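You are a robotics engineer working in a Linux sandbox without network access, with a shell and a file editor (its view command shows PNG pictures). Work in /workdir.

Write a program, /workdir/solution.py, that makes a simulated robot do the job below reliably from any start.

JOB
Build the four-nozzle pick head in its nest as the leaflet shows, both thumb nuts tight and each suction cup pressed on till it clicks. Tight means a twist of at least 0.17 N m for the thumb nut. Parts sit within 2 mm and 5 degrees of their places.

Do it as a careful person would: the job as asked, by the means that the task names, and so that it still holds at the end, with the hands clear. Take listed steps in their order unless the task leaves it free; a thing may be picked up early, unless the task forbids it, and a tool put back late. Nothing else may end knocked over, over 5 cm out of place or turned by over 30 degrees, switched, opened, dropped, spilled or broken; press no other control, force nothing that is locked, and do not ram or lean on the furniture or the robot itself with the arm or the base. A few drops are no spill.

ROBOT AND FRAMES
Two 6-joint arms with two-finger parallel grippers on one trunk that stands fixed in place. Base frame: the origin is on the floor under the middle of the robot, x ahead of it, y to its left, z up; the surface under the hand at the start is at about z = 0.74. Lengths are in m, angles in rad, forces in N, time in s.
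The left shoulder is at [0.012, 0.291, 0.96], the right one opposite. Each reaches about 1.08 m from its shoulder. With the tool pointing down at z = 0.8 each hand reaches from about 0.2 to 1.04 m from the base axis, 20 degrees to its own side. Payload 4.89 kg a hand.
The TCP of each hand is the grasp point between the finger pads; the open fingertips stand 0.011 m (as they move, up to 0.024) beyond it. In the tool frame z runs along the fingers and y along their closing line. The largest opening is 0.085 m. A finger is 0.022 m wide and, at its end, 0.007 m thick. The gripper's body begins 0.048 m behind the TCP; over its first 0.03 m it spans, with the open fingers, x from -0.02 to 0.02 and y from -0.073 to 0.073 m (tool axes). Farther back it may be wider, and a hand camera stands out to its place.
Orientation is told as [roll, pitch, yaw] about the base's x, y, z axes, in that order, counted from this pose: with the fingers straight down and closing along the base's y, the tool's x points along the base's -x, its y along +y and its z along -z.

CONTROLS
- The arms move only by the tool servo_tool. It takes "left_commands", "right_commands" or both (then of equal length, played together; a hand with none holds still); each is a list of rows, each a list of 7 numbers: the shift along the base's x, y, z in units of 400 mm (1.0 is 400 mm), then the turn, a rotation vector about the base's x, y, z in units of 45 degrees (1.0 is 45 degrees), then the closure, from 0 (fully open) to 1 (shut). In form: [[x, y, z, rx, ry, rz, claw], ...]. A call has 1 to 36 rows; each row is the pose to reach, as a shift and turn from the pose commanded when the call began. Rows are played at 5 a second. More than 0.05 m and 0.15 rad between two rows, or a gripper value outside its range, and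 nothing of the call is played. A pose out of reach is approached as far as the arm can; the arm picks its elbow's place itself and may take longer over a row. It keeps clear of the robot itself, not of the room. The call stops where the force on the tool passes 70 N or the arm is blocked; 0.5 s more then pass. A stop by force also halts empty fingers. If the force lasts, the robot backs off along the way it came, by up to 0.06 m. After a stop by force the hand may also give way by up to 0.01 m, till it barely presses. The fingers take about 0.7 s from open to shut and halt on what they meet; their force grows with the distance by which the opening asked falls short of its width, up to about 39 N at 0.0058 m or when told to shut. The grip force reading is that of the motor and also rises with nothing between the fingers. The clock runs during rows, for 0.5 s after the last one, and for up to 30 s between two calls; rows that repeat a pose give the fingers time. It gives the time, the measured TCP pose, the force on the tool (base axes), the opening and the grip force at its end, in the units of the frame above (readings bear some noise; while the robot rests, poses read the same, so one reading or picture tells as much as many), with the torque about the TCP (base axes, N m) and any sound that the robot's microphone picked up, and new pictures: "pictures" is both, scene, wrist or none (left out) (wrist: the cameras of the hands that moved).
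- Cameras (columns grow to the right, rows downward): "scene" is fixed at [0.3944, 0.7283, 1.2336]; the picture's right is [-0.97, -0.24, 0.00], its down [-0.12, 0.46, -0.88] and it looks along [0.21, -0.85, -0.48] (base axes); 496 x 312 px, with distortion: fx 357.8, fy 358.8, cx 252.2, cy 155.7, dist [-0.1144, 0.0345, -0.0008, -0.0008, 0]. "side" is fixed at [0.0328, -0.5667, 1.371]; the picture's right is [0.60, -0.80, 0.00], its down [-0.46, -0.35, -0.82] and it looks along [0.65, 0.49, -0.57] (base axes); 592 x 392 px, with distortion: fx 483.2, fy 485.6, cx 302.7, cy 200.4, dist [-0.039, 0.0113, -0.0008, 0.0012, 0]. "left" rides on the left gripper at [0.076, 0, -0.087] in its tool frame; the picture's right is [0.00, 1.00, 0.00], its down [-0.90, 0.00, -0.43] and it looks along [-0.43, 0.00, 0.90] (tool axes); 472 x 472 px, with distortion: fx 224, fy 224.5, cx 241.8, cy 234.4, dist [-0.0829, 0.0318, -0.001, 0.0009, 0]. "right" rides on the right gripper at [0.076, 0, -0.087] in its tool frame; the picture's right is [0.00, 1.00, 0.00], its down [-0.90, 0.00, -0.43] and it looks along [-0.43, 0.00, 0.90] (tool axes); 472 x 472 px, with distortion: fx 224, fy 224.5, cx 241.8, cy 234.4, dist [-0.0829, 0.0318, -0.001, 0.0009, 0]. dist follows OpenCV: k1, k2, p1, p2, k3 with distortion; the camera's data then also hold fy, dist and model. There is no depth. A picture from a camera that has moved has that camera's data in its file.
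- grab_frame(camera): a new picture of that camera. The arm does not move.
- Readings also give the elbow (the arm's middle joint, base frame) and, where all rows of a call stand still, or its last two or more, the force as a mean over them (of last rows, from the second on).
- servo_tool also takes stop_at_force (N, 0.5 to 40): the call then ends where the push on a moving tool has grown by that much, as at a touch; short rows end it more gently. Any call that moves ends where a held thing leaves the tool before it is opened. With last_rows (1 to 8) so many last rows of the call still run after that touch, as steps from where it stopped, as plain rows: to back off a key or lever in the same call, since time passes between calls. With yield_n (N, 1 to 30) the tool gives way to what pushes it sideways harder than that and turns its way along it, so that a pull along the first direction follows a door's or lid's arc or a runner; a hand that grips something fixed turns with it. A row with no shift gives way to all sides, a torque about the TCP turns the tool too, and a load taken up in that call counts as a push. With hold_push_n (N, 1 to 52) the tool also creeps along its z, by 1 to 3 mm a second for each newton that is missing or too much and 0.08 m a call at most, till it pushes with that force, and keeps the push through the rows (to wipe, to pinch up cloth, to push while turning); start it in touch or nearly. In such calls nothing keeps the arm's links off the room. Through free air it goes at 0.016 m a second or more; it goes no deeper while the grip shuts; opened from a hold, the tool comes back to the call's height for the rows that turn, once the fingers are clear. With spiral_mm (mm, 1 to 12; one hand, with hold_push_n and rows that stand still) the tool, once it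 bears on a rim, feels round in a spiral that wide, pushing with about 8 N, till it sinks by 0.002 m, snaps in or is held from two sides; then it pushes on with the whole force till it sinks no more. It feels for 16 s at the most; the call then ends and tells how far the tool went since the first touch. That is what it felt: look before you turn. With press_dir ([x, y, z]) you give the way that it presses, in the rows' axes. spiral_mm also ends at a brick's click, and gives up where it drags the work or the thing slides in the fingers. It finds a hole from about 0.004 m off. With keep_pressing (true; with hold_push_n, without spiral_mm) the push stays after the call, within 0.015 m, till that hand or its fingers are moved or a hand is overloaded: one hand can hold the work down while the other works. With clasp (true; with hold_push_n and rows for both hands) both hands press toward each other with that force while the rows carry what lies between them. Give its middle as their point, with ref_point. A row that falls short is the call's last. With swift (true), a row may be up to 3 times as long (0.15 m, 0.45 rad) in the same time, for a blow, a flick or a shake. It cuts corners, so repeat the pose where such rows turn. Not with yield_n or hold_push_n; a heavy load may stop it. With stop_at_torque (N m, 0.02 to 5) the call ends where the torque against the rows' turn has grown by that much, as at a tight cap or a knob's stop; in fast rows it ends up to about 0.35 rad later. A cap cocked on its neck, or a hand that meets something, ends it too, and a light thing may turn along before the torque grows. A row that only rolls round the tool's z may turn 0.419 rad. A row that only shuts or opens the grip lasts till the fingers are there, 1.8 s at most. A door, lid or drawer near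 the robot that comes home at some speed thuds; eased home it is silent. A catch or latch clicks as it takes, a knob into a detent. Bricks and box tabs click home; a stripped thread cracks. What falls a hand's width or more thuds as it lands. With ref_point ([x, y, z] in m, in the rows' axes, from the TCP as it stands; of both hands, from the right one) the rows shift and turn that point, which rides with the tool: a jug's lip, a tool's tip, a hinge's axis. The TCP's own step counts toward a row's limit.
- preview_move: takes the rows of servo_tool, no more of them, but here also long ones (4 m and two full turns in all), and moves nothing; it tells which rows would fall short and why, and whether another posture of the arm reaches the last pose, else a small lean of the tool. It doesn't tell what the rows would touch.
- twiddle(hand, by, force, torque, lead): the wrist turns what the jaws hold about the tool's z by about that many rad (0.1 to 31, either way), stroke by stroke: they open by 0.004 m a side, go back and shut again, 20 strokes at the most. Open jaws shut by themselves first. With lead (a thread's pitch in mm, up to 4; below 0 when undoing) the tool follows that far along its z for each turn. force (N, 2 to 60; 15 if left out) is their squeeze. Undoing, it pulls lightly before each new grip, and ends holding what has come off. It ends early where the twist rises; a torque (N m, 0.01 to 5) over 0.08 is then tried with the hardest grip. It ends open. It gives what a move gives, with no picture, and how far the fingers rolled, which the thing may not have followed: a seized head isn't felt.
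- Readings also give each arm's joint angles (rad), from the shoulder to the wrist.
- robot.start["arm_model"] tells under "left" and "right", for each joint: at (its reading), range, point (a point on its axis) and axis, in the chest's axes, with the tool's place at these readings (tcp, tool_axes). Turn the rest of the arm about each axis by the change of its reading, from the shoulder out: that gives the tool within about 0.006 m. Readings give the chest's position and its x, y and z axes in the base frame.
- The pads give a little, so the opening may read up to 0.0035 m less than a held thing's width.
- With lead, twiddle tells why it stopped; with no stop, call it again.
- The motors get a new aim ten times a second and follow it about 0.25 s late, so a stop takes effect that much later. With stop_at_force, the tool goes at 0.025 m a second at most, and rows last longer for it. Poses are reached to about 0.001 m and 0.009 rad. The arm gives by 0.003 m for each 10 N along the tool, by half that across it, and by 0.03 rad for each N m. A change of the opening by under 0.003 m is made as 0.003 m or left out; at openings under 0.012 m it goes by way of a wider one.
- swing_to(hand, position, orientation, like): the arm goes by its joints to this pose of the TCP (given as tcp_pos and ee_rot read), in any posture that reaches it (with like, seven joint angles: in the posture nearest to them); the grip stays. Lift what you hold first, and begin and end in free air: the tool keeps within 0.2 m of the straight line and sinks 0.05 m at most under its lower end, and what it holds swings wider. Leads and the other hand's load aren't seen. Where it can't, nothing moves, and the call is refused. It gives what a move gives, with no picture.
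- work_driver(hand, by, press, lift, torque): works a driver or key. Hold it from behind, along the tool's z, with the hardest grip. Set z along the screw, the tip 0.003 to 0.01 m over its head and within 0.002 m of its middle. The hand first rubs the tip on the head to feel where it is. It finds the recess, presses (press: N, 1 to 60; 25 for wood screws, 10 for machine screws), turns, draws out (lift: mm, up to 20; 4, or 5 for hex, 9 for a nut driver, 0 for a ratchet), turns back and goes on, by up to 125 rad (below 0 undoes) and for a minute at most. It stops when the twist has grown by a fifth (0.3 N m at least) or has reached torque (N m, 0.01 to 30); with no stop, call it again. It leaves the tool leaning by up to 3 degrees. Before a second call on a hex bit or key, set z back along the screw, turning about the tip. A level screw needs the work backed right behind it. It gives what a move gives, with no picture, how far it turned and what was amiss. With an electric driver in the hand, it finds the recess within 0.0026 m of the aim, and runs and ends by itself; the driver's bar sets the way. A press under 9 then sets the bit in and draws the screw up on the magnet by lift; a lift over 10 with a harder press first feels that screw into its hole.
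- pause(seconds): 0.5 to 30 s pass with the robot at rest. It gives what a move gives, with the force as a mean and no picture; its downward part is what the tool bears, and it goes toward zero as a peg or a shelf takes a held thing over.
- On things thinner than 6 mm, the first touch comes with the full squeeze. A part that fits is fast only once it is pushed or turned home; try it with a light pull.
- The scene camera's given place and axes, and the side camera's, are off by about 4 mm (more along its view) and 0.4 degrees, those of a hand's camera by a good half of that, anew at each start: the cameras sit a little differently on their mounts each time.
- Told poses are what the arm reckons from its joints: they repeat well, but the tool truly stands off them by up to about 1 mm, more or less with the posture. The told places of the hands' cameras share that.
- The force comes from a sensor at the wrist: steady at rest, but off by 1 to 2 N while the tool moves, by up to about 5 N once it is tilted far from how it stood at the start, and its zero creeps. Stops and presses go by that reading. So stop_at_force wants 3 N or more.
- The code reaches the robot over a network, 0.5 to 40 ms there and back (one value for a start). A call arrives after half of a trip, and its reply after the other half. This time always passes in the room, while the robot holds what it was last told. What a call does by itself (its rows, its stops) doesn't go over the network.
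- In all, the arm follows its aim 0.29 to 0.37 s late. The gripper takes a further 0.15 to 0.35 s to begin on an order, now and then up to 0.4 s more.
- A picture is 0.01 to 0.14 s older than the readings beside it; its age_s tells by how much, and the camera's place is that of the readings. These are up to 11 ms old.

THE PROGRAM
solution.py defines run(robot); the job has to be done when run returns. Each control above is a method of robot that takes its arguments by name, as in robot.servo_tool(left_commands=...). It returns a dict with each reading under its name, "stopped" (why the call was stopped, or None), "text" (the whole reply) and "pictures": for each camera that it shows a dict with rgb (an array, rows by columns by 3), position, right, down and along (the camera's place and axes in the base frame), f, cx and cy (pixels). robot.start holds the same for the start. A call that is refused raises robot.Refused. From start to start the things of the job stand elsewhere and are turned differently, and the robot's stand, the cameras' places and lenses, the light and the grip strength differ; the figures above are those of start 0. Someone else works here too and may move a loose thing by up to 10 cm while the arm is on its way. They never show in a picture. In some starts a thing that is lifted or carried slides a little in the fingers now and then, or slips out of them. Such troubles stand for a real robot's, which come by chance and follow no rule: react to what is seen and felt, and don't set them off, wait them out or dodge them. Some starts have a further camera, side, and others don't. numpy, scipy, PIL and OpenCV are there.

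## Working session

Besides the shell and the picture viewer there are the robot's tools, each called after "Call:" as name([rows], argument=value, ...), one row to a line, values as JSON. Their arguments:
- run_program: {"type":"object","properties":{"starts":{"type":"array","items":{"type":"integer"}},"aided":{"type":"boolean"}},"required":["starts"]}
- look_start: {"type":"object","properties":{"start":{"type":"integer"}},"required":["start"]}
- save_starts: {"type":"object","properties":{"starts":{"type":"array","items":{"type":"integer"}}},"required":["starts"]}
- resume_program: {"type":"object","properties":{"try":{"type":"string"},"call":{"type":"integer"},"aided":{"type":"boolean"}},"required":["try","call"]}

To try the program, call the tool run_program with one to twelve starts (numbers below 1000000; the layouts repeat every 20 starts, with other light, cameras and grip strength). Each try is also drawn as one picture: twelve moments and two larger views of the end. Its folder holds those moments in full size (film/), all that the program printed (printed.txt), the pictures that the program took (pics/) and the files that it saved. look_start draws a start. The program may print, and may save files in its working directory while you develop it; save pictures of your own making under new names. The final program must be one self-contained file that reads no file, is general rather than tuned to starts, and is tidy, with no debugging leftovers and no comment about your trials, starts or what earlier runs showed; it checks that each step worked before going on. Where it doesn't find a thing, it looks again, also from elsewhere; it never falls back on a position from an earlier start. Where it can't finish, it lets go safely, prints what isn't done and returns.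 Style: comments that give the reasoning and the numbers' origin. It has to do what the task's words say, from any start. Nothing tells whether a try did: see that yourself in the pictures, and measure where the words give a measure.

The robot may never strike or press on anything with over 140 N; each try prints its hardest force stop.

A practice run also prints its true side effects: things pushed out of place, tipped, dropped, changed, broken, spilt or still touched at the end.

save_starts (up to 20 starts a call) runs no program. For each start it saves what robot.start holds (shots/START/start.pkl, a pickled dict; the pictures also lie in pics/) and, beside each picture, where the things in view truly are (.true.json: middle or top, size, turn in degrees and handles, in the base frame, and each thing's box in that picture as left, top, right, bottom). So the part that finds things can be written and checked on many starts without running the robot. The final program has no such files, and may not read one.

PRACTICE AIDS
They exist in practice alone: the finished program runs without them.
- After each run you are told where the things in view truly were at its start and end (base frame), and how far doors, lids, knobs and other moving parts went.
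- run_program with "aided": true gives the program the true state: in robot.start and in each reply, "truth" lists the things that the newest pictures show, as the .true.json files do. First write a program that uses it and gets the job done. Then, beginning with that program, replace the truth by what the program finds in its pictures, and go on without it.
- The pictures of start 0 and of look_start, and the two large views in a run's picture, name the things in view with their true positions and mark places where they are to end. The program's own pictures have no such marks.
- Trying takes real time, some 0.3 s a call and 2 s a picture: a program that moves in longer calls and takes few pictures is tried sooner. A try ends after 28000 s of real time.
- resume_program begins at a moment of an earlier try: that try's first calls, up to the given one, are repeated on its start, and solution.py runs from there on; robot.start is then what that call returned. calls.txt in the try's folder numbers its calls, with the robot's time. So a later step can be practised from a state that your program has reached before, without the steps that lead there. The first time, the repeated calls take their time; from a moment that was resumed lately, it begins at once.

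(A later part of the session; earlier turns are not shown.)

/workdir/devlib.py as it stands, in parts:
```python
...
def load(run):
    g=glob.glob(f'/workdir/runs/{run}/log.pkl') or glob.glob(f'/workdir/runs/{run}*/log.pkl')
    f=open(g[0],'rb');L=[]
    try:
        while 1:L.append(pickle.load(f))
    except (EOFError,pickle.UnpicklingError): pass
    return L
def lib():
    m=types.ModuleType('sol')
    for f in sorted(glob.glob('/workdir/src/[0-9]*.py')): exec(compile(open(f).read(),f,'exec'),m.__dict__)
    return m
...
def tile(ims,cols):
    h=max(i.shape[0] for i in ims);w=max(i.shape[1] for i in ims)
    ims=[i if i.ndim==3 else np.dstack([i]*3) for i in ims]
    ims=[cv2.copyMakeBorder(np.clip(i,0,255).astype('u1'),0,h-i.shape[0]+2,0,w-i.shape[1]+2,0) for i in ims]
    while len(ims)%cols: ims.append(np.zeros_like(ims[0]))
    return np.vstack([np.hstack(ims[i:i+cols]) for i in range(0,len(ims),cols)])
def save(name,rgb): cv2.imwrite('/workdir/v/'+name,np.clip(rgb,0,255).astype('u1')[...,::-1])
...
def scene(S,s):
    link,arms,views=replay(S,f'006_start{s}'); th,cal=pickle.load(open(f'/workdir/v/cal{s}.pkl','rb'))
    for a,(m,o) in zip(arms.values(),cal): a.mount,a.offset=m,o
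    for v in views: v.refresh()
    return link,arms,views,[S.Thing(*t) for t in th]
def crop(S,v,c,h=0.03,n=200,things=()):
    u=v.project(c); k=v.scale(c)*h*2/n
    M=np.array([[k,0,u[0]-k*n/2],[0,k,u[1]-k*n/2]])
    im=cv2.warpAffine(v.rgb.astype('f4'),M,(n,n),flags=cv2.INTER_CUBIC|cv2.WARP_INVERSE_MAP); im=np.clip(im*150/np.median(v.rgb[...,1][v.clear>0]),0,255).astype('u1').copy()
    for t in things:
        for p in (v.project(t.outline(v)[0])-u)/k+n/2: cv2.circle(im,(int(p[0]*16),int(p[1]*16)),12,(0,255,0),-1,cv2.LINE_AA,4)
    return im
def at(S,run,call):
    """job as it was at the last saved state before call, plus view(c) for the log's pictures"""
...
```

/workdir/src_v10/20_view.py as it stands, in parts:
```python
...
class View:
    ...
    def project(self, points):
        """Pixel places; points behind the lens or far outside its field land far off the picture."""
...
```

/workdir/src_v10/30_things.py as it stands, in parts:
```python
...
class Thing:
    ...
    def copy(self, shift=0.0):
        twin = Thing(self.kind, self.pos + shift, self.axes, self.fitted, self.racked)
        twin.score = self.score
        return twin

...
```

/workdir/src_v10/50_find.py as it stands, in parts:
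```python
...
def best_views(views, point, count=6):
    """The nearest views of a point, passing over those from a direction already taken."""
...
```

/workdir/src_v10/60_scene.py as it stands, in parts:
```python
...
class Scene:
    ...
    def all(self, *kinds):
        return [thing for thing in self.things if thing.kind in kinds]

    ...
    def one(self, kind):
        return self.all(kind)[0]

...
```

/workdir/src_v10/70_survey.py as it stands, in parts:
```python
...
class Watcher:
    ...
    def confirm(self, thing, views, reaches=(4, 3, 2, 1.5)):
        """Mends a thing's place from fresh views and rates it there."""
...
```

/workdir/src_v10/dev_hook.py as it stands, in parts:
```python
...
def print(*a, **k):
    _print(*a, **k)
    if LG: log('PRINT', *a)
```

```bash
cd /workdir && cat src/80_job.py; cat src/dev_hook.py main_dev.py
```

```text
# ---------------------------------------------------------------- building the pick head

# The leaflet's steps in their order: the part, its place along the block and the height of its foot
# above the block's. Place 1 is at the left as seen from the nest's label.
STEPS = ([("block", 0.0, 0.0)] + [("bush", x, 0.010) for x in PITCHES] + [("shaft", x, 0.014) for x in PITCHES]
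         + [("sleeve", x, 0.024) for x in STUDS] + [("bar", 0.0, 0.058)] + [("nut", x, 0.066) for x in STUDS]
         + [("black cup", x, 0.0705) for x in PITCHES[::2]] + [("blue cup", x, 0.0705) for x in PITCHES[1::2]])
NEST_FLOOR = 0.010
TOUCH = 5.0                 # N: well above the force sensor's error in motion
SLIP = 0.008                # a part may hang this much lower in the fingers than it was taken
CUP_PUSH = 20.0             # N: a cup snaps on at 10 to 14
NUT_TORQUE = 0.25           # N m: the 0.17 asked for, with a margin
THREAD, CHAMFER = 0.0064, 0.0016    # a nut sinks over its stud's chamfer, then runs down the thread
DOWN = [0.0, 0.0, -1.0]
SNAP = ("snap", "click")
FASTENED = ("nut", "black cup", "blue cup")

# Where to feel for a hole, as shift and twist. The chamfers catch about 1 mm, so the rings overlap.
TAPS = ([(0.0, 0.0)] * 2 + [(0.0012 * heading(a), 0.0) for a in np.radians([0, 180, 60, 240, 120, 300])]
        + [(0.0, twist) for twist in (0.012, -0.012)]
        + [(0.0022 * heading(a), 0.0) for a in np.radians([30, 90, 150, 210, 270, 330])])


class Builder(Watcher):
    """Fits the parts one by one, and mends what goes wrong on the way."""

    def __init__(self, robot):
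        super().__init__(robot)
        self.under_way = None               # the move that is begun and not yet checked
        self.failures = []                  # places where taking a part has failed

    # ---- taking a part

    def pick(self, move):
        arm, thing, (pos, axes) = move.arm, move.thing, move.grip
        self.under_way = move
        arm.set_gap(move.opening)
        out, tips = way_out(axes), pos + axes[:, 2] * tip_reach(move.width)
        body = np.vstack(thing.hulls()[:None if thing.round else 1]) - tips
        depth = np.max(body[np.abs(body @ axes[:, 0]) < 0.04] @ out) + abs(axes[:, 0] @ out) * PAD
        self.go(arm, (pos + out * (depth + MARGIN), axes))
        # A last look from just above, as someone may have moved it meanwhile.
        view, planned, seen = look(arm), thing.copy(), 0.0
        if len(visible_outline(thing, view, self.around(thing))[0]) > 20:
            self.confirm(thing, [view] + thing.views)
            seen = self.confirm(thing.copy(), [view], ())
            log('hover', thing.kind, arm.side, (thing.middle - planned.middle) * 1000, seen)
            if seen < min(0.3, 0.5 * planned.score) or np.linalg.norm(thing.middle - planned.middle) > 0.004:
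                if not self.failed_before(planned):
                    raise Setback(f"the {thing.kind} is not where it was")
                # A search has found it here again; steel and black rubber can be hard to see from a slanting hand.
                thing.pos, thing.axes = planned.pos, planned.axes
        if thing.kind == "bush" and not thing.views and not groove_on_top(thing, [view]):
            self.under_way = None
            self.inspect(thing)
            raise Setback("the bush may stand on its head")
        pos, axes = carried((pos, axes), planned, thing)
        arm.move(pos, axes, stop_at_force=TOUCH)
        if arm.pos[2] > pos[2] + 0.002:
            if self.failed_before(planned):
                self.scene.refute(thing)
                self.scene.snags.append((arm, pos, axes))
            raise Setback(f"the fingers did not get down to the {thing.kind}")
        arm.set_gap(0.0)
        log('grip', thing.kind, (arm.pos - pos) * 1000, arm.gap * 1000)
        # The pads give up to 3.5 mm, and a cup's rubber gives too.
        if not move.width - 0.0055 < arm.gap < move.width + 0.003:
            if arm.gap < 0.002 and (seen < 0.45 or self.failed_before(planned)):
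                self.scene.refute(thing)
            self.let_go(move)
            raise Setback(f"the fingers missed the {thing.kind}")
        # The jaws centre the part between them; along the pads it stays where it stood.
        move.load.pos += (pos - arm.pos) @ axes * [1, 0, 1]
        self.scene.things.remove(thing)

    def failed_before(self, thing):
        """Notes a failure at a thing, and tells whether there was one at this very place already."""
        self.failures.append(thing.middle)
        return any(np.linalg.norm(thing.middle - place) < 0.003 for place in self.failures[:-1])

    def holding(self, move):
        return move.arm.closure == 1 and move.arm.gap > 0.55 * move.width

    def check_held(self, move):
        if not self.holding(move):
            raise Setback(f"the {move.load.kind} slipped out of the fingers")

    # ---- leaving it

    def deliver(self, move):
        arm, target = move.arm, move.target
        entry = GRIPS[target.kind][3] * target.fitted
        # After a setback the part may hang from the very tips of the fingers.
        margin = MARGIN + 0.025 * (move.put_downs > 0)
        self.go(arm, (move.release[0] + UP * (entry + margin), move.axes), move.load, margin)
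        self.check_held(move)
        if not target.fitted:
            self.stand(move)
        elif target.kind == "nut":
            self.lower(move, TAPS, CHAMFER, THREAD)
            self.screw_on(move)
        elif "cup" in target.kind:
            self.press_on(move)
        elif target.kind == "shaft":
            # Held 53 mm from its foot, a shaft only misses if it has swung between the pads, and feeling
            # round would swing it off the bush. Stood on the bench it rights itself and is taken anew.
            self.lower(move, TAPS[:2 if move.thing.racked else 8], entry)
        else:
            self.lower(move, TAPS, entry)
        self.let_go(move)
        self.check_placed(move)
        self.under_way = None

    def tap(self, move, taps, height=0.0):
        """Lowers the part till it bears, at one place after another round its own. Yields each time
        how far it still is from `height` above its seat."""
        arm, (seat, axes) = move.arm, move.release
        for k, (shift, twist) in enumerate(taps):
            place, turned = seat + shift + UP * (height - 0.005), turn(UP * twist) @ axes
            lifted = arm.aim[0] + UP * 0.003
            across = [(lifted, arm.aim_axes)] + [(np.append(place[:2], lifted[2]), turned)] * 2
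            arm.play(across * (k > 0) + [(place, turned)], free=False, stop_at_force=TOUCH)
            log('tap', (arm.pos - seat) * 1000, arm.force, arm.link.reply['stopped'])
            self.check_held(move)
            yield arm.pos[2] - seat[2] - height

    def lower(self, move, taps, entry, height=0.0):
        """Lets the part sink by `entry` into its hole. As it may have slid in the fingers, it also
        counts as in where it sinks below the rim felt beside that place."""
        rim = entry
        for short in self.tap(move, taps, height):
            if short < min(SLIP, rim - 0.45 * entry):
                return
            rim = max(rim, short)
        raise Setback(f"the {move.load.kind} did not go home")

    def stand(self, move):
        """Stands the part on the bench. Anything that it could meet there is 14 mm high or more."""
        if next(self.tap(move, TAPS[:1])) > 0.012:
            self.scene.avoid(move.target.middle)
            raise Setback(f"the {move.load.kind} met something on the bench")

    def press_on(self, move):
        """Presses a cup over its shaft's tip till it is heard to snap."""
        arm = move.arm
        for _ in self.tap(move, TAPS[:8]):
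            if not self.link.heard(*SNAP):
                arm.stay(8, hold_push_n=CUP_PUSH, press_dir=DOWN)
            log('press', (arm.pos - move.release[0]) * 1000, arm.force, self.link.heard("snap"), self.link.reply['stopped'])
            snapped = self.link.heard(*SNAP)
            arm.shift(UP * (0.001 if snapped else 0.004), free=False)
            if snapped:
                return
        raise Setback(f"the {move.load.kind} did not click")

    def twiddle(self, arm, **options):
        """Returns how far the fingers rolled and what was told."""
        text = self.link.call("twiddle", hand=arm.side, force=15, **options)["text"]
        arm.take_over()
        log('twiddle', arm.pos * 1000, arm.gap, text[text.find('fingers rolled'):])
        return float((re.findall(r"fingers rolled: (-?[\d.]+)", text) or [0])[0]), text

    def screw_on(self, move):
        """Runs the nut down its 1 mm thread, which takes about 38 rad, and tightens it. After the first
        turn, and whenever the fingers slip off, the hand takes it anew at a known height."""
        arm, seat = move.arm, move.release[0]
        total, tight = 0.0, False
        while total < 90 and not tight:
            if total:
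                # 5 mm above the plain grip the pads still cover the knurl and sweep over the next shaft.
                arm.set_gap(move.opening)
                arm.move(seat + UP * 0.005, free=False, stop_at_force=TOUCH)
            rolled, text = self.twiddle(arm, by=20 if total else 7, torque=NUT_TORQUE, lead=1.0)
            if total and not rolled and arm.gap < move.width / 2:
                raise Setback("the nut fell off its stud")
            total, tight = total + max(rolled, 1.0), "rose to the torque" in text
        if tight and total > 28:
            return
        # It bound early or never took the thread: undo it, which ends with the nut in the fingers.
        for _ in range(6):
            self.twiddle(arm, by=-20, torque=2 * NUT_TORQUE, lead=-1.0)
            if arm.gap < move.width + 0.003:
                arm.set_gap(0.0)
                raise Setback("the nut did not run down and come tight")
        # Any pull on it would lift the whole head out of the nest.
        raise Stuck("the nut will neither tighten nor come off")

    def let_go(self, move):
        if move.arm.closure == 1:
            move.arm.set_gap(max(move.opening, move.arm.gap + 0.005))

    def check_placed(self, move):
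        """Lifts the hand off the part and makes sure from a picture that it is where it belongs. Nuts
        and cups have proved that already, by the torque and the snap."""
        arm, target = move.arm, move.target
        lift = max(target.round * (target.solids()[:, 6].max() + 0.03 - arm.aim[0][2]), 0.03)
        arm.shift(way_out(move.axes) * lift, 0.6)
        self.scene.things.append(target)
        if not target.fitted:
            # It stands off its place by as much as it had slid along the pads.
            views = [look(arm)]
            there = self.confirm(scan(target, views, self.around(target), 0.009), views) > 0.4
            log('placed', target.kind, target.pos, target.score)
        elif target.kind in FASTENED:
            there = True
        else:
            view = look(arm)
            if target.kind in ("block", "bush", "shaft"):
                self.follow_block(view, 1.0 if target.kind == "block" else 0.5)
            there = self.rise_of(target, [self.face_head(arm, target.middle) if target.kind == "shaft" else view]) == 0
        if not there:
            self.scene.things.remove(target)
            raise Setback(f"the {target.kind} is not plain to see in its place")

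    def follow_block(self, view, share):
        """The block has some play in the nest, and the arm stands up to 1 mm off its readings, so the
        head's place is kept up to date from the views taken right over it."""
        block, head = self.scene.one("block"), [t for t in self.scene.things if t.fitted]
        shift = np.clip(refine(block.copy(), [view], self.around(block), SLIDE).pos - block.pos, -0.001, 0.001)
        log('follow', shift * 1000)
        for thing in head:
            thing.pos = thing.pos + share * shift

    def rise_of(self, part, views):
        """How far above its seat the views show a part, or None if they don't show it."""
        solids = self.around(part)
        rises = np.arange(0.004 * (part.kind in FASTENED), GRIPS[part.kind][3] + 0.002, 0.002)
        scores = np.array([rate(part.copy(UP * rise), views, solids) for rise in rises])
        log('seated', part.kind, np.round(scores, 2)[:10])
        # A slim part looks much the same a little higher, so the seat has the benefit of the doubt.
        # A block that is off lengthwise still matches along its sides, so more is asked of it.
        best = np.argmax(scores - 0.15 * (rises > 0))
        return rises[best] if scores[best] > (0.7 if part.kind == "block" else 0.45) else None

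    # ---- getting parts ready

    def plan(self, things, targets, lay=False):
        """A move of any of these things: a roomy one if there is one, else a tight one."""
        for need in (0.004, 0.0012):
            for thing in things:
                arms = self.arms_for((2 * thing.middle + targets[0].pos) / 3)
                move = plan_move(self.scene, arms, thing, targets, lay, need)
                if move:
                    return move
        return None

    def set_aside(self, thing, spared=()):
        """Gets a thing one move nearer to standing free: stands it on a free place, or lays it there,
        or takes away its nearest neighbour, or pushes it clear."""
        if thing.in_doubt:
            return self.inspect(thing)
        places = free_places(self.scene, self.arms, thing)
        for lay in (False, True) if thing.round and not thing.upright else (False,):
            move = places and self.plan([thing], places, lay)
            if move:
                log('ASIDE', thing.kind, thing.pos, thing.axis, '->', move.target.pos, move.target.axis)
                self.pick(move)
                return self.deliver(move)
        near = self.near(thing, 0.04, spared)
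        if near:
            return self.set_aside(near[0], (*spared, thing))
        return self.shove(spared[0] if spared else thing)

    def shove(self, thing):
        plan = plan_shove(self.scene, self.arms_for(thing.middle), thing)
        if plan:
            arm, start, end = plan
            log('SHOVE', thing.kind, thing.middle, start[0], end[0])
            arm.set_gap(0.0)
            self.go(arm, (start[0] + UP * 0.03, start[1]))
            if not arm.move(*start, stop_at_force=TOUCH):
                arm.move(*end, stop_at_force=2 * TOUCH)
            self.scene.snags.append((arm, *start))          # if the thing stays there, another push is tried
            arm.shift(0.003 * unit(start[0] - end[0]))
        self.scene.things.remove(thing)
        self.search(thing.middle, thing.kind)
        raise Setback(f"there was no room to take the {thing.kind}")

    def near(self, thing, margin, spared=()):
        """The loose small parts within a margin of a thing's footprint, nearest first."""
        rows = [(distance_to(thing.solids(), t.corners() * [1, 1, 0]).min(), t) for t in self.scene.loose(*ROUND)
                if t is not thing and t not in spared and not t.racked]
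        return [t for distance, t in sorted(rows, key=lambda row: row[0]) if distance < margin]

    def advance(self, goal):
        """Does the next thing toward having a part fitted at a goal."""
        parts = sorted(self.scene.loose(goal.kind),
                       key=lambda t: (t.in_doubt, not t.upright, np.linalg.norm(t.middle - goal.pos)))
        riders = [t for t in self.near(parts[0], -0.002) if not goal.round and t.foothold()[2] > parts[0].middle[2]]
        in_the_way = self.near(goal, 0.004) + riders
        if in_the_way:
            return self.set_aside(in_the_way[0])
        move = self.plan([t for t in parts if t.standing and not t.in_doubt], [goal])
        if not move:
            return self.set_aside(parts[0])
        self.pick(move)
        return self.deliver(move)

    # ---- mending

    def put_down(self, move):
        """Leaves what the hand still holds on a free place. Returns whether there was one."""
        yaw, places = np.arctan2(*-move.axes[1::-1, 0]), free_places(self.scene, self.arms, move.thing)
        move.put_downs += 1
        if move.put_downs > 3 or not find_release(self.scene, move, yaw, places, 0.002):
            return False
        self.deliver(move)
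        return True

    def find_at_seat(self, arm, part):
        """Looks from two sides whether a part is in its place after all, or stands on top of it."""
        arm.shift(UP * 0.04)
        arm.set_gap(FULL_GAP)
        rise = self.rise_of(part, [self.face_head(arm, part.middle, side) for side in (-0.45, 0.45)])
        if rise is not None:
            part.fitted, part.pos, part.score = rise == 0, part.pos + UP * rise, 1.0
            self.scene.things.append(part)
        return rise is not None

    def recover(self, move, goal):
        """After a setback: frees the hand, then looks where it went wrong, and all over if need be."""
        if self.holding(move) and self.put_down(move):
            return
        self.let_go(move)
        arm, kind, place = move.arm, move.load.kind, move.arm.pos
        near_seat = kind == goal.kind and np.linalg.norm((place - goal.pos)[:2]) < 0.08
        if not (near_seat and self.missing(kind) and self.find_at_seat(arm, goal)):
            # The hand stops some way past where it lost the part.
            back = move.grip[0] - place
            self.search(place + unit(back) * min(0.07, np.linalg.norm(back) / 2), kind)
        self.under_way = None
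        if self.missing(kind):
            self.search_all(0, kind)

    def fit(self, kind, x, z):
        """Carries out one step of the leaflet. Returns whether it is done."""
        nest, setbacks, sweeps, seat_seen = self.scene.one("nest"), 0, 0, False
        for _ in range(50):
            foot = nest.world(UP * NEST_FLOOR) if kind == "block" else self.scene.one("block").pos
            goal = Thing(kind, foot + nest.axes @ [x, 0, z], nest.axes, fitted=True)
            if any(t.fitted and np.linalg.norm(t.pos - goal.pos) < 0.005 for t in self.scene.all(kind)):
                return True
            if setbacks > 8 or (sweeps == 3 and not self.under_way and not self.scene.loose(kind)):
                break
            try:
                if kind == "block" and not self.under_way:
                    self.complete_stock()
                if self.under_way:
                    self.recover(self.under_way, goal)
                elif self.missing(kind) and not seat_seen:
                    # A part that is lost may have dropped into this very place.
                    seat_seen = True
                    self.find_at_seat(self.arms_for(goal.pos)[0], goal)
                elif self.scene.loose(kind):
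                    self.advance(goal)
                else:
                    sweeps += 1
                    self.search_all(sweeps, kind)
            except Setback as setback:
                print(f"{setback}; trying again")
                setbacks += 1
        return False

    def review(self):
        """A last look at the finished head from two sides. Returns the nuts and cups that it doesn't show."""
        middle = self.scene.one("bar").middle
        arm = self.arms_for(middle)[0]
        arm.set_gap(FULL_GAP)
        views = [self.face_head(arm, middle, side) for side in (-0.3, 0.3)]
        log('review', *['%s %.2f' % (t.kind, self.confirm(t.copy(), views)) for t in self.scene.things if t.fitted])
        return [t.kind for t in self.scene.all(*FASTENED) if t.fitted and self.confirm(t.copy(), views) < 0.3]

    def withdraw(self):
        """Takes both hands away. What one still holds is first put down, if need be where it came from."""
        move = self.under_way
        if move and self.holding(move):
            with contextlib.suppress(Setback):
                self.put_down(move)
        if move and self.holding(move):
            move.arm.play(self.scene.route(move.arm, (move.grip[0] + UP * 0.03, move.grip[1]), move.load))
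            move.arm.move(*move.grip, stop_at_force=TOUCH)
        if move:
            self.let_go(move)
        for arm in self.arms:
            self.park(arm)


def run(robot):
    job, steps = Builder(robot), list(STEPS)
    try:
        job.survey()
        while steps and job.fit(*steps[0]):
            steps.pop(0)
        for kind in () if steps else job.review():
            print(f"A {kind} was fitted, but the last look doesn't show it in its place.")
    except (Setback, Stuck, robot.Refused) as trouble:
        print(f"Giving up: {trouble}")
    job.withdraw()
    print("Not fitted: " + ", ".join(kind for kind, _, _ in steps) if steps else "The pick head is built.")


# ---- development only
import pickle, time, os, sys, glob
class Logged:
    def __init__(s, robot):
        global LG; LG = s
        s._r = robot; s.start = robot.start; s.Refused = robot.Refused; s.n = 0
        s.f = open('log.pkl', 'wb'); pickle.dump(('start', {}, robot.start), s.f)
    def __getattr__(s, name):
        def f(**kw):
            o = getattr(s._r, name)(**kw); s.n += 1
            pickle.dump((name, kw, o), s.f); s.f.flush()
            return o
        return f
def show(a, tag=''):
    o = a.link.reply
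    print('%-8s #%d' % (tag, a.link.robot.n), 'p', (a.pos * 1000).round(1), 'F', a.force.round(1), 'T', a.read('wrist_torque').round(2), 'gap %.1f' % (a.gap * 1000), a.read('gripper_force'), o['stopped'] or '', o.get('sound') or '')
def keep(job):
    d = dict(arms=[{k: v for k, v in a.__dict__.items() if k != 'link'} for a in job.arms], area=job.area,
             things=[dict(t.__dict__, views=[]) for t in job.scene.things], leaflet=[l.__dict__ for l in job.scene.leaflets], strange=job.scene.strange)
    pickle.dump(d, open('state_%d.pkl' % job.link.robot.n, 'wb')); return job.link.robot.n
def restore(job, run, n):
    d = pickle.load(open('/workdir/runs/%s/state_%d.pkl' % (run, n), 'rb'))
    for a, x in zip(job.arms, d['arms']): a.__dict__.update(x)
    def mk(x):
        t = Thing(x['kind'], x['pos']); t.racked = x['kind'] == 'shaft' and x['axes'][2, 2] > .96 and not x['fitted']; t.__dict__.update(x); return t
    job.area = d['area']; job.scene.things = [mk(x) for x in d['things']]; job.scene.leaflets = [mk(l) for l in d['leaflet']] if isinstance(d['leaflet'], list) else [mk(d['leaflet']), Thing('leaflet', job.scene.one('nest').pos + [.19, -.72, 0], turn(UP * -np.pi / 2))]; job.scene.strange = d['strange']
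    job.link.robot.n = n
np.set_printoptions(suppress=True, linewidth=170, precision=4)

LG = None
def log(*a):
    def f(x):
        if isinstance(x, np.ndarray): return '[' + ' '.join('%.3f' % v if np.abs(x).max() < 1.05 and False else '%.4g' % round(v, 3) for v in x) + ']'
        if isinstance(x, (float, np.floating)): return '%.3g' % x
        return str(x).replace('\n', ' / ').replace("; the commanded pose now lies on the row's line, as far along as the tool got", '').replace('the force on the tool changed by as much as was asked', 'touch')[:260]
    with open('dev.txt', 'a') as o: o.write('#%d %.0fs ' % (LG.n if LG else 0, time.process_time()) + ' '.join(map(f, a)) + '\n')
_print = print
def print(*a, **k):
    _print(*a, **k)
    if LG: log('PRINT', *a)
def sabotage(chances, seed):
    rng = np.random.default_rng(seed); count = {}; real = Builder.go
    def go(job, arm, pose, load=None, *more):
        if load is not None and rng.random() < chances.get(load.kind, 0) and count.get(load.kind, 0) < chances.get('max', 2):
            count[load.kind] = count.get(load.kind, 0) + 1
            job.park(job.arms[arm is job.arms[0]])
            poses = job.scene.route(arm, pose, load); k = rng.integers(2, len(poses) + 1)
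            if rng.random() < 0.6: k = min(k, rng.integers(2, 9))
            arm.play(poses[:k]); arm.set_gap(arm.gap + 0.014); arm.stay(3)
            log('SABOTAGE', load.kind, k, len(poses), arm.pos)
            arm.set_gap(0.0)
            if arm.gap > 0.004: log('still held', arm.gap)
            raise Setback('sabotage')
        return real(job, arm, pose, load, *more)
    Builder.go = go
def slides(chances, seed):
    rng = np.random.default_rng(seed); count = {}; real = Builder.pick
    def pick(job, move):
        kind = move.load.kind
        if rng.random() < chances.get(kind, 0) and count.get(kind, 0) < chances.get('max', 2):
            count[kind] = count.get(kind, 0) + 1
            pos, axes = move.grip; th = np.radians(rng.uniform(2, chances.get('lean', 6))) * rng.choice([-1, 1]); s = rng.uniform(.001, .006) * (0.3 if kind == 'bar' else 1)
            P = UP * (tip_reach(move.width) - .005); new = axes @ turn([0, th, 0.])
            move.grip = (pos + axes @ P - new @ P + UP * s, new)
            log('SLIDE', kind, np.degrees(th), s * 1000)
        return real(job, move)
    Builder.pick = pick
_fit, _run = Builder.fit, run
def fit(job, *step):
    log('==== STEP', [s[:2] for s in STEPS].index(step[:2]), step[0], keep(job))
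    if step[0] == 'block': log('stock', *['%s %.2f' % (t.kind[:3], t.score) for t in job.scene.things])
    return _fit(job, *step)
Builder.fit = fit
def run(robot):
    start = int(re.findall(r'start(\d+)', os.getcwd())[0])
    if 1000 <= start < 2000: sabotage({'block': .5, 'bar': .5, 'shaft': .3, 'nut': .3, 'blue cup': .3, 'black cup': .3, 'bush': .15, 'sleeve': .3, 'max': 1}, start)
    if 2000 <= start < 3000: slides({'block': .8, 'bar': .8, 'shaft': .6, 'nut': .6, 'blue cup': .6, 'black cup': .6, 'bush': .4, 'sleeve': .6, 'max': 2}, start)
    if 3000 <= start < 4000:
        slides({'shaft': .6, 'max': 3, 'lean': 10}, start); sabotage({'shaft': .2, 'max': 1}, start + 1); del STEPS[9:]; Builder.review = lambda job: []
    if 6000 <= start < 7000:
        sabotage({'block': 1, 'max': 2}, start); del STEPS[2:]; Builder.review = lambda job: []
    _run(Logged(robot))
    log('cpu %.0f' % time.process_time())
```

```bash
cd /workdir && grep -v ' tap ' runs/032_start1207/dev.txt | cut -c1-220 | sed -n 1,140p; cat devlib.py | head -60
```

```text
#49 28s ==== STEP 0 block 49
#49 28s stock nes 0.56 rac 0.97 sha 0.90 blo 0.92 bar 0.89 sha 0.73 sha 0.69 sha 0.66 sha 0.66 bla 0.94 blu 0.91 bla 0.89 sle 0.89 sle 0.88 blu 0.88 bus 0.83 bus 0.83 nut 0.83 bus 0.82 nut 0.82 bus 0.81
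#52 28s hover block left [-0.17 0.4 0] 0.981
#54 28s grip block [-0.489 -0.388 -0.128] 33.8
#57 28s SABOTAGE block 4 8 [0.673 0.05 0.799]
#58 28s PRINT sabotage; trying again
#65 28s seated block [0.21 0.16 0.19 0.06]
#76 31s hover block left [-0.21 -0.215 0] 0.969
#78 31s grip block [0.087 -0.281 0.572] 33.8
#83 31s follow [-0.35 -0.326 0]
#83 31s seated block [0.94 0.65 0.47 0.32]
#83 31s ==== STEP 1 bush 83
#86 31s hover bush left [-0.167 -0.006 0] 0.863
#88 31s grip bush [0.018 -0.107 -0.403] 15.8
#91 31s SABOTAGE bush 4 7 [0.533 0.016 0.807]
#92 31s PRINT sabotage; trying again
#104 46s hover bush left [0.069 0.195 0] 0.83
#106 46s grip bush [0.072 0.016 -0.203] 15.5
#111 46s follow [0.448 0.118 0]
#111 46s seated bush [0.86 0.61 0.3 0.25 0.26 0.25 0.35 0.28]
#111 46s ==== STEP 2 bush 111
#114 47s hover bush left [0.275 -0.548 0] 0.834
#116 47s grip bush [0.047 0.252 -0.003] 15.5
#121 47s follow [-0.12 0.187 0]
#121 47s seated bush [0.85 0.47 0.26 0.24 0.27 0.21 0.35 0.25]
#121 47s ==== STEP 3 bush 121
#124 47s hover bush left [0.07 -0.08 0] 0.908
#126 47s grip bush [0.092 0.308 -0.403] 15.8
#131 47s follow [0.146 -0.117 0]
#131 47s seated bush [0.88 0.61 0.31 0.26 0.23 0.26 0.34 0.31]
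#131 47s ==== STEP 4 bush 131
#134 48s hover bush left [0.061 -0.193 0] 0.898
#136 48s grip bush [-0.663 -0.161 -0.403] 15.5
#141 48s follow [0.198 0.374 0]
#141 48s seated bush [0.87 0.53 0.31 0.29 0.31 0.24 0.35 0.29]
#141 48s ==== STEP 5 shaft 141
#144 48s hover shaft left [0 0 0] 0.686
#146 48s grip shaft [-0.121 -0.079 -0.124] 7.9
#151 48s follow [0.084 -0.324 0]
#153 49s seated shaft [0.68 0.6 0.54 0.44 0.35 0.32 0.23 0.18 0.17 0.13]
#153 49s ==== STEP 6 shaft 153
#156 49s hover shaft left [0 0 0] 0.587
#158 49s grip shaft [0.19 0.089 0.076] 7.9
#163 49s follow [0.036 -0.094 0]
#165 49s seated shaft [0.76 0.63 0.5 0.42 0.36 0.32 0.24 0.15 0.15 0.15]
#165 49s ==== STEP 7 shaft 165
#168 50s hover shaft left [0 0 0] 0.493
#170 50s grip shaft [-0.4 -0.343 -0.224] 7.9
#175 50s follow [-0.075 -0.172 0]
#177 50s seated shaft [0.71 0.61 0.52 0.44 0.39 0.33 0.27 0.26 0.19 0.19]
#177 50s ==== STEP 8 shaft 177
#180 50s hover shaft left [0 0 0] 0.529
#182 50s grip shaft [0.711 0.225 0.176] 7.9
#187 51s follow [-0.111 0.334 0]
#189 51s seated shaft [0.77 0.64 0.54 0.5 0.41 0.31 0.28 0.18 0.15 0.12]
#189 51s ==== STEP 9 sleeve 189
#192 51s hover sleeve left [-0.672 0.618 0] 0.905
#194 51s grip sleeve [0.103 -0.406 0.566] 14
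#199 51s seated sleeve [0.76 0.58 0.45 0.41 0.37 0.32 0.31 0.3 0.3 0.24]
#199 51s ==== STEP 10 sleeve 199
#203 52s hover sleeve right [0.048 0.538 0] 0.86
#205 52s grip sleeve [0.311 0.308 0.379] 13.7
#208 52s SABOTAGE sleeve 5 9 [0.497 -0.074 0.836]
#209 52s PRINT sabotage; trying again
#222 54s inspect sleeve [0.466 -0.075 0.747] [1 -0.007 -0.014] 0.906
#222 54s ASIDE sleeve [0.466 -0.075 0.747] [1 -0.007 -0.014] -> [0.49 -0.075 0.74] [0 0 1]
#226 54s hover sleeve right [-0.076 0.055 0] 0.895
#228 54s grip sleeve [-0.167 -0.163 0.076] 13.7
#234 55s placed sleeve [0.491 -0.075 0.74] 0.796
#237 55s hover sleeve right [0.079 -0.153 0] 0.94
#239 55s grip sleeve [-0.519 0.209 -0.021] 14
#244 55s seated sleeve [0.83 0.56 0.41 0.4 0.36 0.32 0.3 0.37 0.31 0.3]
#244 55s ==== STEP 11 bar 244
#248 56s inspect nut [0.62 -0.047 0.764] [-0.287 -0.923 0.255] 0.425
#256 165s PRINT there was no room to take the nut; trying again
#260 166s inspect nut [0.611 -0.056 0.768] [0.994 0.022 -0.104] 0.512
#260 173s ASIDE nut [0.611 -0.056 0.768] [0.994 0.022 -0.104] -> [0.484 -0.056 0.754] [0.861 -0.497 -0.104]
#263 173s hover nut right [-0.227 -0.081 0] 0.235
#263 173s PRINT the nut is not where it was; trying again
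#275 272s inspect nut [0.614 -0.057 0.761] [0.821 0.086 0.564] 0.448
#275 277s SHOVE nut [0.619 -0.057 0.765] [0.642 -0.038 0.787] [0.611 -0.077 0.787]
#289 379s PRINT there was no room to take the nut; trying again
#293 380s inspect nut [0.61 -0.055 0.772] [0.997 -0.055 -0.045] 0.514
#293 385s ASIDE nut [0.61 -0.055 0.772] [0.997 -0.055 -0.045] -> [0.484 -0.056 0.753] [0.865 -0.499 -0.045]
#296 385s hover nut right [0.049 2.153 0] 0.424
#297 385s PRINT the fingers did not get down to the nut; trying again
#309 487s inspect nut [0.617 -0.047 0.768] [-0.118 -0.974 0.192] 0.497
#309 488s ASIDE nut [0.617 -0.047 0.768] [-0.118 -0.974 0.192] -> [0.49 -0.06 0.74] [0 -0 1]
#312 488s hover nut right [-0.262 -0.011 0] 0.12
#314 488s grip nut [0.782 -1.437 5.267] 0
#315 488s PRINT the fingers missed the nut; trying again
#327 607s hover bar left [0.16 0.28 0] 0.961
#329 607s grip bar [0.021 0.165 0.616] 25.9
#332 607s SABOTAGE bar 5 15 [0.436 0.133 0.791]
#333 607s PRINT sabotage; trying again
#345 608s hover bar left [0.304 0.389 0] 0.958
#347 608s grip bar [-0.189 0.204 0.216] 25.9
#364 608s PRINT the bar did not go home; trying again
#369 611s placed bar [0.444 0.139 0.74] 0.599
#372 611s hover bar left [0.069 0.402 0] 0.566
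#374 611s grip bar [0.126 -0.087 0.016] 26.3
#391 611s PRINT the bar did not go home; trying again
#396 613s placed bar [0.445 0.134 0.74] 0.571
#399 613s hover bar left [-0.275 0.446 0] 0.541
#401 613s grip bar [0.484 0.722 -0.384] 25.9
#418 614s PRINT the bar did not go home; trying again
#423 616s placed bar [0.445 0.134 0.74] 0.573
#424 616s PRINT Not fitted: bar, nut, nut, black cup, black cup, blue cup, blue cup
#424 616s cpu 616
import pickle,numpy as np,cv2,glob,json,types,os
def load(run):
    g=glob.glob(f'/workdir/runs/{run}/log.pkl') or glob.glob(f'/workdir/runs/{run}*/log.pkl')
    f=open(g[0],'rb');L=[]
    try:
        while 1:L.append(pickle.load(f))
    except (EOFError,pickle.UnpicklingError): pass
    return L
def lib():
    m=types.ModuleType('sol')
    for f in sorted(glob.glob('/workdir/src/[0-9]*.py')): exec(compile(open(f).read(),f,'exec'),m.__dict__)
    return m
def replay(S,run,upto=None):
    """-> link, arms, views rebuilt from a log"""
    L=load(run); rob=types.SimpleNamespace(start=L[0][2]); link=S.Link(rob)
    arms={s:S.Arm(link,s) for s in('left','right')}; views=[]
    for i,(n,kw,o) in enumerate(L[1:upto],1):
        if 'clock' in o: link.reply=o
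        if n=='grab_frame' and kw['camera'] in arms:
            v=S.View(arms[kw['camera']],o['pictures'][kw['camera']]); v.call=i; views.append(v)
    for v in views: v.refresh()
    return link,arms,views
def truth(s):
    th={}
    for f in glob.glob(f'/workdir/shots/{s%20}/pics/*.true.json'):
        for t in json.load(open(f))['things']: th[(t['name'],tuple(t['centre']))]=t
    return [th[k] for k in sorted(th)]
def tile(ims,cols):
    h=max(i.shape[0] for i in ims);w=max(i.shape[1] for i in ims)
    ims=[i if i.ndim==3 else np.dstack([i]*3) for i in ims]
    ims=[cv2.copyMakeBorder(np.clip(i,0,255).astype('u1'),0,h-i.shape[0]+2,0,w-i.shape[1]+2,0) for i in ims]
    while len(ims)%cols: ims.append(np.zeros_like(ims[0]))
    return np.vstack([np.hstack(ims[i:i+cols]) for i in range(0,len(ims),cols)])
def save(name,rgb): cv2.imwrite('/workdir/v/'+name,np.clip(rgb,0,255).astype('u1')[...,::-1])
np.set_printoptions(suppress=True,linewidth=170,precision=4)
def scene(S,s):
    link,arms,views=replay(S,f'006_start{s}'); th,cal=pickle.load(open(f'/workdir/v/cal{s}.pkl','rb'))
    for a,(m,o) in zip(arms.values(),cal): a.mount,a.offset=m,o
    for v in views: v.refresh()
    return link,arms,views,[S.Thing(*t) for t in th]
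def crop(S,v,c,h=0.03,n=200,things=()):
    u=v.project(c); k=v.scale(c)*h*2/n
    M=np.array([[k,0,u[0]-k*n/2],[0,k,u[1]-k*n/2]])
    im=cv2.warpAffine(v.rgb.astype('f4'),M,(n,n),flags=cv2.INTER_CUBIC|cv2.WARP_INVERSE_MAP); im=np.clip(im*150/np.median(v.rgb[...,1][v.clear>0]),0,255).astype('u1').copy()
    for t in things:
        for p in (v.project(t.outline(v)[0])-u)/k+n/2: cv2.circle(im,(int(p[0]*16),int(p[1]*16)),12,(0,255,0),-1,cv2.LINE_AA,4)
    return im
def at(S,run,call):
    """job as it was at the last saved state before call, plus view(c) for the log's pictures"""
    L=load(run); d=f'/workdir/runs/{run}'
    n=max(k for k in (int(f.split('_')[-1][:-4]) for f in glob.glob(d+'/state_*.pkl')) if k<=call)
    st=pickle.load(open(f'{d}/state_{n}.pkl','rb')); S.log=lambda *a:None; S.keep=lambda j:0
    job=S.Builder(types.SimpleNamespace(start=L[0][2]))
    for a,x in zip(job.arms,st['arms']): a.__dict__.update(x)
    def mk(x):
        t=S.Thing(x['kind'],x['pos']); t.racked=x['kind']=='shaft' and x['axes'][2,2]>.96 and not x['fitted']; t.__dict__.update(x); return t
    job.area=st['area']; job.scene.things=[mk(x) for x in st['things']]; job.scene.leaflets=[mk(l) for l in st['leaflet']] if isinstance(st['leaflet'],list) else [mk(st['leaflet']),S.Thing('leaflet',job.scene.one('nest').pos+[.19,-.72,0],S.turn(S.UP*-np.pi/2))]; job.scene.strange=st['strange']
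    def view(c):
        k=c
        while 'clock' not in L[k][2]: k-=1
```

```bash
cd /workdir && sed -n 60,80p devlib.py; cat > t80.py <<'E'
from devlib import *
S=lib(); run='032_start1207'
for n in (49,83,111,199,244):
    st=pickle.load(open(f'runs/{run}/state_{n}.pkl','rb'))
    print(n,[(t['kind'],t['pos'].round(3).tolist(),round(float(t['score']),2)) for t in st['things'] if t['kind']=='nut'])
job,view,L=at(S,run,199)
cs=[c for c in range(209,222) if L[c][0]=='grab_frame']; print(cs)
vs=[view(c) for c in cs[:4]]
for t in job.scene.all('nut'):
    bv=S.best_views(vs,t.middle); print(t.pos,len(bv),[ (v.project(t.middle).round(), round(np.linalg.norm(v.place-t.middle),2)) for v in bv], job.confirm(t.copy(),bv))
job,view,L=at(S,run,83)
cs=[c for c in range(92,104) if L[c][0]=='grab_frame']; print(cs)
vs2=[view(c) for c in cs[:4]]
for t in job.scene.all('nut'):
    bv=S.best_views(vs2,t.middle); print(t.pos,len(bv), job.confirm(t.copy(),bv))
save('a.png',tile([crop(S,v,np.array(p),0.04,220) for p in ([.532,.016,.747],[.428,.046,.747]) for v in vs2]+[crop(S,v,np.array(p),0.04,220) for p in ([.532,.016,.747],[.428,.046,.747]) for v in vs],4))
E
python3 t80.py
```

```text
        while 'clock' not in L[k][2]: k-=1
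        job.link.reply=L[k][2]; cam=L[c][1]['camera']; v=S.View(job.arms[cam=='right'],L[c][2]['pictures'][cam]); v.call=c; return v
    def views(lo,hi): return [view(c) for c in range(lo,min(hi+1,len(L))) if L[c][0]=='grab_frame']
    return job,views,L
class Rob:
    def __init__(s,run):
        s.f=open(f'/workdir/runs/{run}/log.pkl','rb'); s.start=pickle.load(s.f)[2]
    def __getattr__(s,n):
        def f(**kw):
            m,k,o=pickle.load(s.f); assert m==n,(m,n); return o
        return f
def surveyed(S,run):
    """job after calibration (before the parts are sought) and the survey's views"""
    S.log=lambda *a:None; job=S.Builder(Rob(run)); got=[]
    class Stop(Exception): pass
    def ts(views,*a): got.append(views); raise Stop
    job.take_stock=ts
    try: job.survey()
    except Stop: pass
    del job.take_stock
    return job,got[0]
49 [('nut', [0.532, 0.016, 0.74], 0.83), ('nut', [0.428, 0.046, 0.74], 0.82)]
83 [('nut', [0.532, 0.016, 0.74], 0.83), ('nut', [0.428, 0.046, 0.74], 0.82)]
111 [('nut', [0.428, 0.046, 0.74], 0.8), ('nut', [0.618, -0.052, 0.755], 0.41)]
199 [('nut', [0.428, 0.046, 0.74], 0.8), ('nut', [0.618, -0.052, 0.755], 0.41)]
244 [('nut', [0.618, -0.052, 0.755], 0.41), ('nut', [0.532, 0.016, 0.74], 0.92)]
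[212, 214, 216, 218, 220]Traceback (most recent call last):
  File "/workdir/t80.py", line 8, in <module>
    vs=[view(c) for c in cs[:4]]
        ~~~~^^^
TypeError: at.<locals>.views() missing 1 required positional argument: 'hi'
```

```bash
cd /workdir && cat > t80.py <<'E'
from devlib import *
S=lib(); run='032_start1207'
job,views,L=at(S,run,199)
vs=views(209,218)
for t in job.scene.all('nut'):
    bv=S.best_views(vs,t.middle); print(t.pos,len(bv),[ (v.project(t.middle).round(), round(np.linalg.norm(v.place-t.middle),2)) for v in bv], job.confirm(t.copy(),bv))
job,views,L=at(S,run,83)
vs2=views(92,102)
for t in job.scene.all('nut'):
    bv=S.best_views(vs2,t.middle); print(t.pos,len(bv), job.confirm(t.copy(),bv))
save('a.png',tile([crop(S,v,np.array(p),0.04,220) for p in ([.532,.016,.747],[.428,.046,.747]) for v in vs2[:4]]+[crop(S,v,np.array(p),0.04,220) for p in ([.532,.016,.747],[.428,.046,.747]) for v in vs[:4]],4))
E
python3 t80.py
```

```text
[0.4277 0.0456 0.74  ] 4 [(array([349., 159.]), np.float64(0.27)), (array([275., 231.]), np.float64(0.27)), (array([413., 193.]), np.float64(0.32)), (array([340., 268.]), np.float64(0.32))] 0.1377834474569391
[ 0.6182 -0.0523  0.7548] 3 [(array([164., 233.]), np.float64(0.27)), (array([247., 279.]), np.float64(0.29)), (array([109., 273.]), np.float64(0.33))] 0.2095071078918161
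[0.5319 0.0156 0.74  ] 4 0.43037121989086957
[0.4278 0.0456 0.74  ] 3 0.7958941059388304
```

View /workdir/v/a.png

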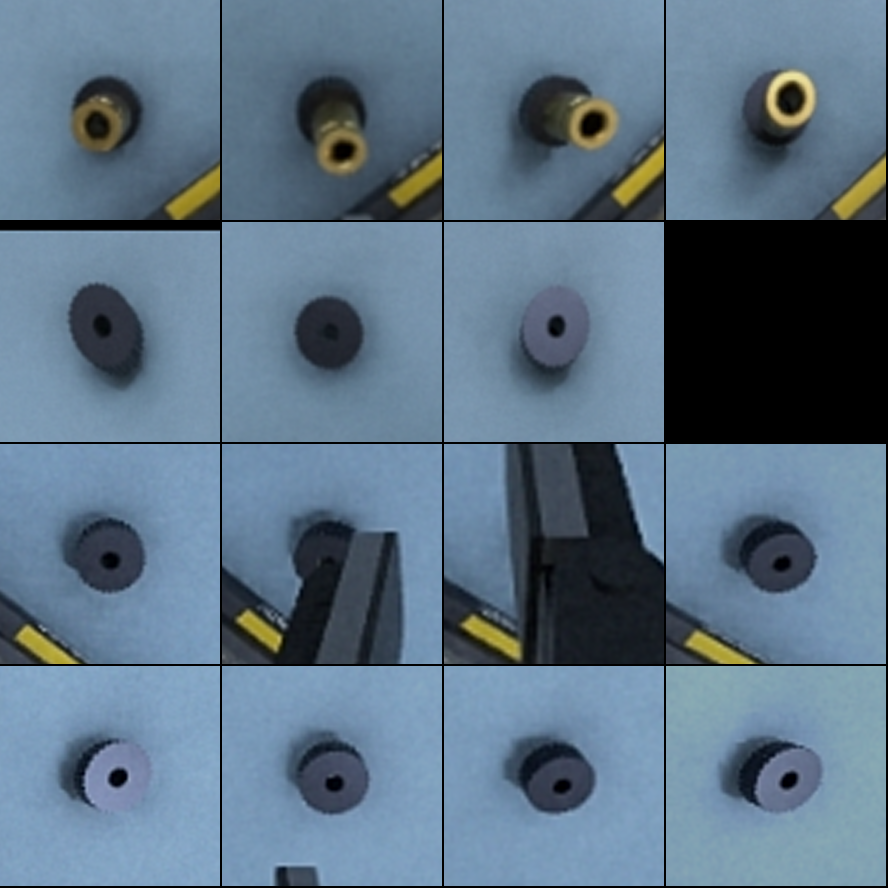

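```bash
cd /workdir && cat > t81.py <<'E'
from devlib import *
S=lib(); run='032_start1207'
L=load(run)
for c in list(range(276,282))+list(range(296,300))+list(range(310,320)):
    n,kw,o=L[c]
    if 'clock' in o:
        s='right'
        print(c,n,len(kw.get('right_commands',[])),np.round(o[s+'_tcp_pos'],4),np.round(o[s+'_ee_rot'],2),np.round(o[s+'_contact_force'],1),round(o[s+'_finger_gap'],4),o['stopped'],[l for l in o['text'].splitlines() if 'heard' in l])
job,views,L=at(S,run,244)
b=job.scene.one('block'); print(b.pos,np.degrees(b.yaw),[t.pos for t in job.scene.all('sleeve')])
vs=views(308,324)
save('a.png',tile([v.rgb for v in vs[:6]],3)); print([v.call for v in vs])
E
python3 t81.py
```

```text
276 servo_tool 1 [ 0.6231 -0.0159  0.8733] [-0.   -0.    1.48] [-0.5 -0.4 -0.1] 0.0 None []
277 servo_tool 20 [ 0.6414 -0.0368  0.8207] [-0.   0.  -0.6] [-0.7  0.   0.3] 0.0 None []
278 servo_tool 4 [ 0.6418 -0.0383  0.8169] [-0.    0.   -0.68] [-0.7 -0.2  0.2] 0.0 None []
279 servo_tool 1 [ 0.642  -0.0385  0.7866] [-0.    0.   -0.68] [-0.3 -0.5  0.2] 0.0 None []
280 servo_tool 2 [ 0.6113 -0.0761  0.787 ] [ 0.    0.   -0.68] [-0.2  0.7 -0.3] 0.0 None []
281 servo_tool 1 [ 0.6133 -0.074   0.7869] [-0.    0.   -0.68] [-0.2 -0.1 -0.3] 0.0 None []
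297 servo_tool 1 [ 0.6166 -0.0617  0.7935] [ 0.   -0.14  1.48] [ 0.2 -0.6  1.5] 0.0241 stopped in row 1 (right hand): the force on the tool changed by as much as was asked; the commanded pose now lies on the row's line, as far along as the tool got []
298 servo_tool 13 [0.7037 0.012  0.9025] [-0.    0.    0.59] [-1.2 -0.7 -0.4] 0.0241 None []
310 servo_tool 1 [ 0.6212 -0.016   0.8737] [-0.    0.    1.47] [-0.1 -0.1 -0.1] 0.0349 None []
311 servo_tool 11 [ 0.6136 -0.0704  0.8199] [-0.   -0.69  1.45] [ 1.4 -1.5  2.8] 0.0349 None []
313 servo_tool 1 [ 0.6143 -0.0706  0.7869] [-0.   -0.68  1.45] [ 1.9 -1.7  3.5] 0.0349 None []
314 servo_tool 1 [ 0.6152 -0.0722  0.792 ] [ 0.   -0.7   1.45] [ 0.6 -4.9 15.2] 0.0 None []
315 servo_tool 1 [ 0.6153 -0.0725  0.7924] [ 0.   -0.7   1.45] [ 1.5 -1.9  3.3] 0.0349 None []
316 servo_tool 15 [0.7021 0.0027 0.9031] [-0.    0.    0.58] [-0.7 -0.2  0. ] 0.0349 None []
318 servo_tool 3 [0.6008 0.0058 0.9029] [-0.   -0.    0.66] [-0.4 -0.6 -0.6] 0.0349 None []
[0.605 0.04  0.75 ] -89.9294605577266 [array([0.6049, 0.116 , 0.774 ]), array([ 0.6051, -0.036 ,  0.774 ])]
[309, 312, 317, 319, 321, 323]
```

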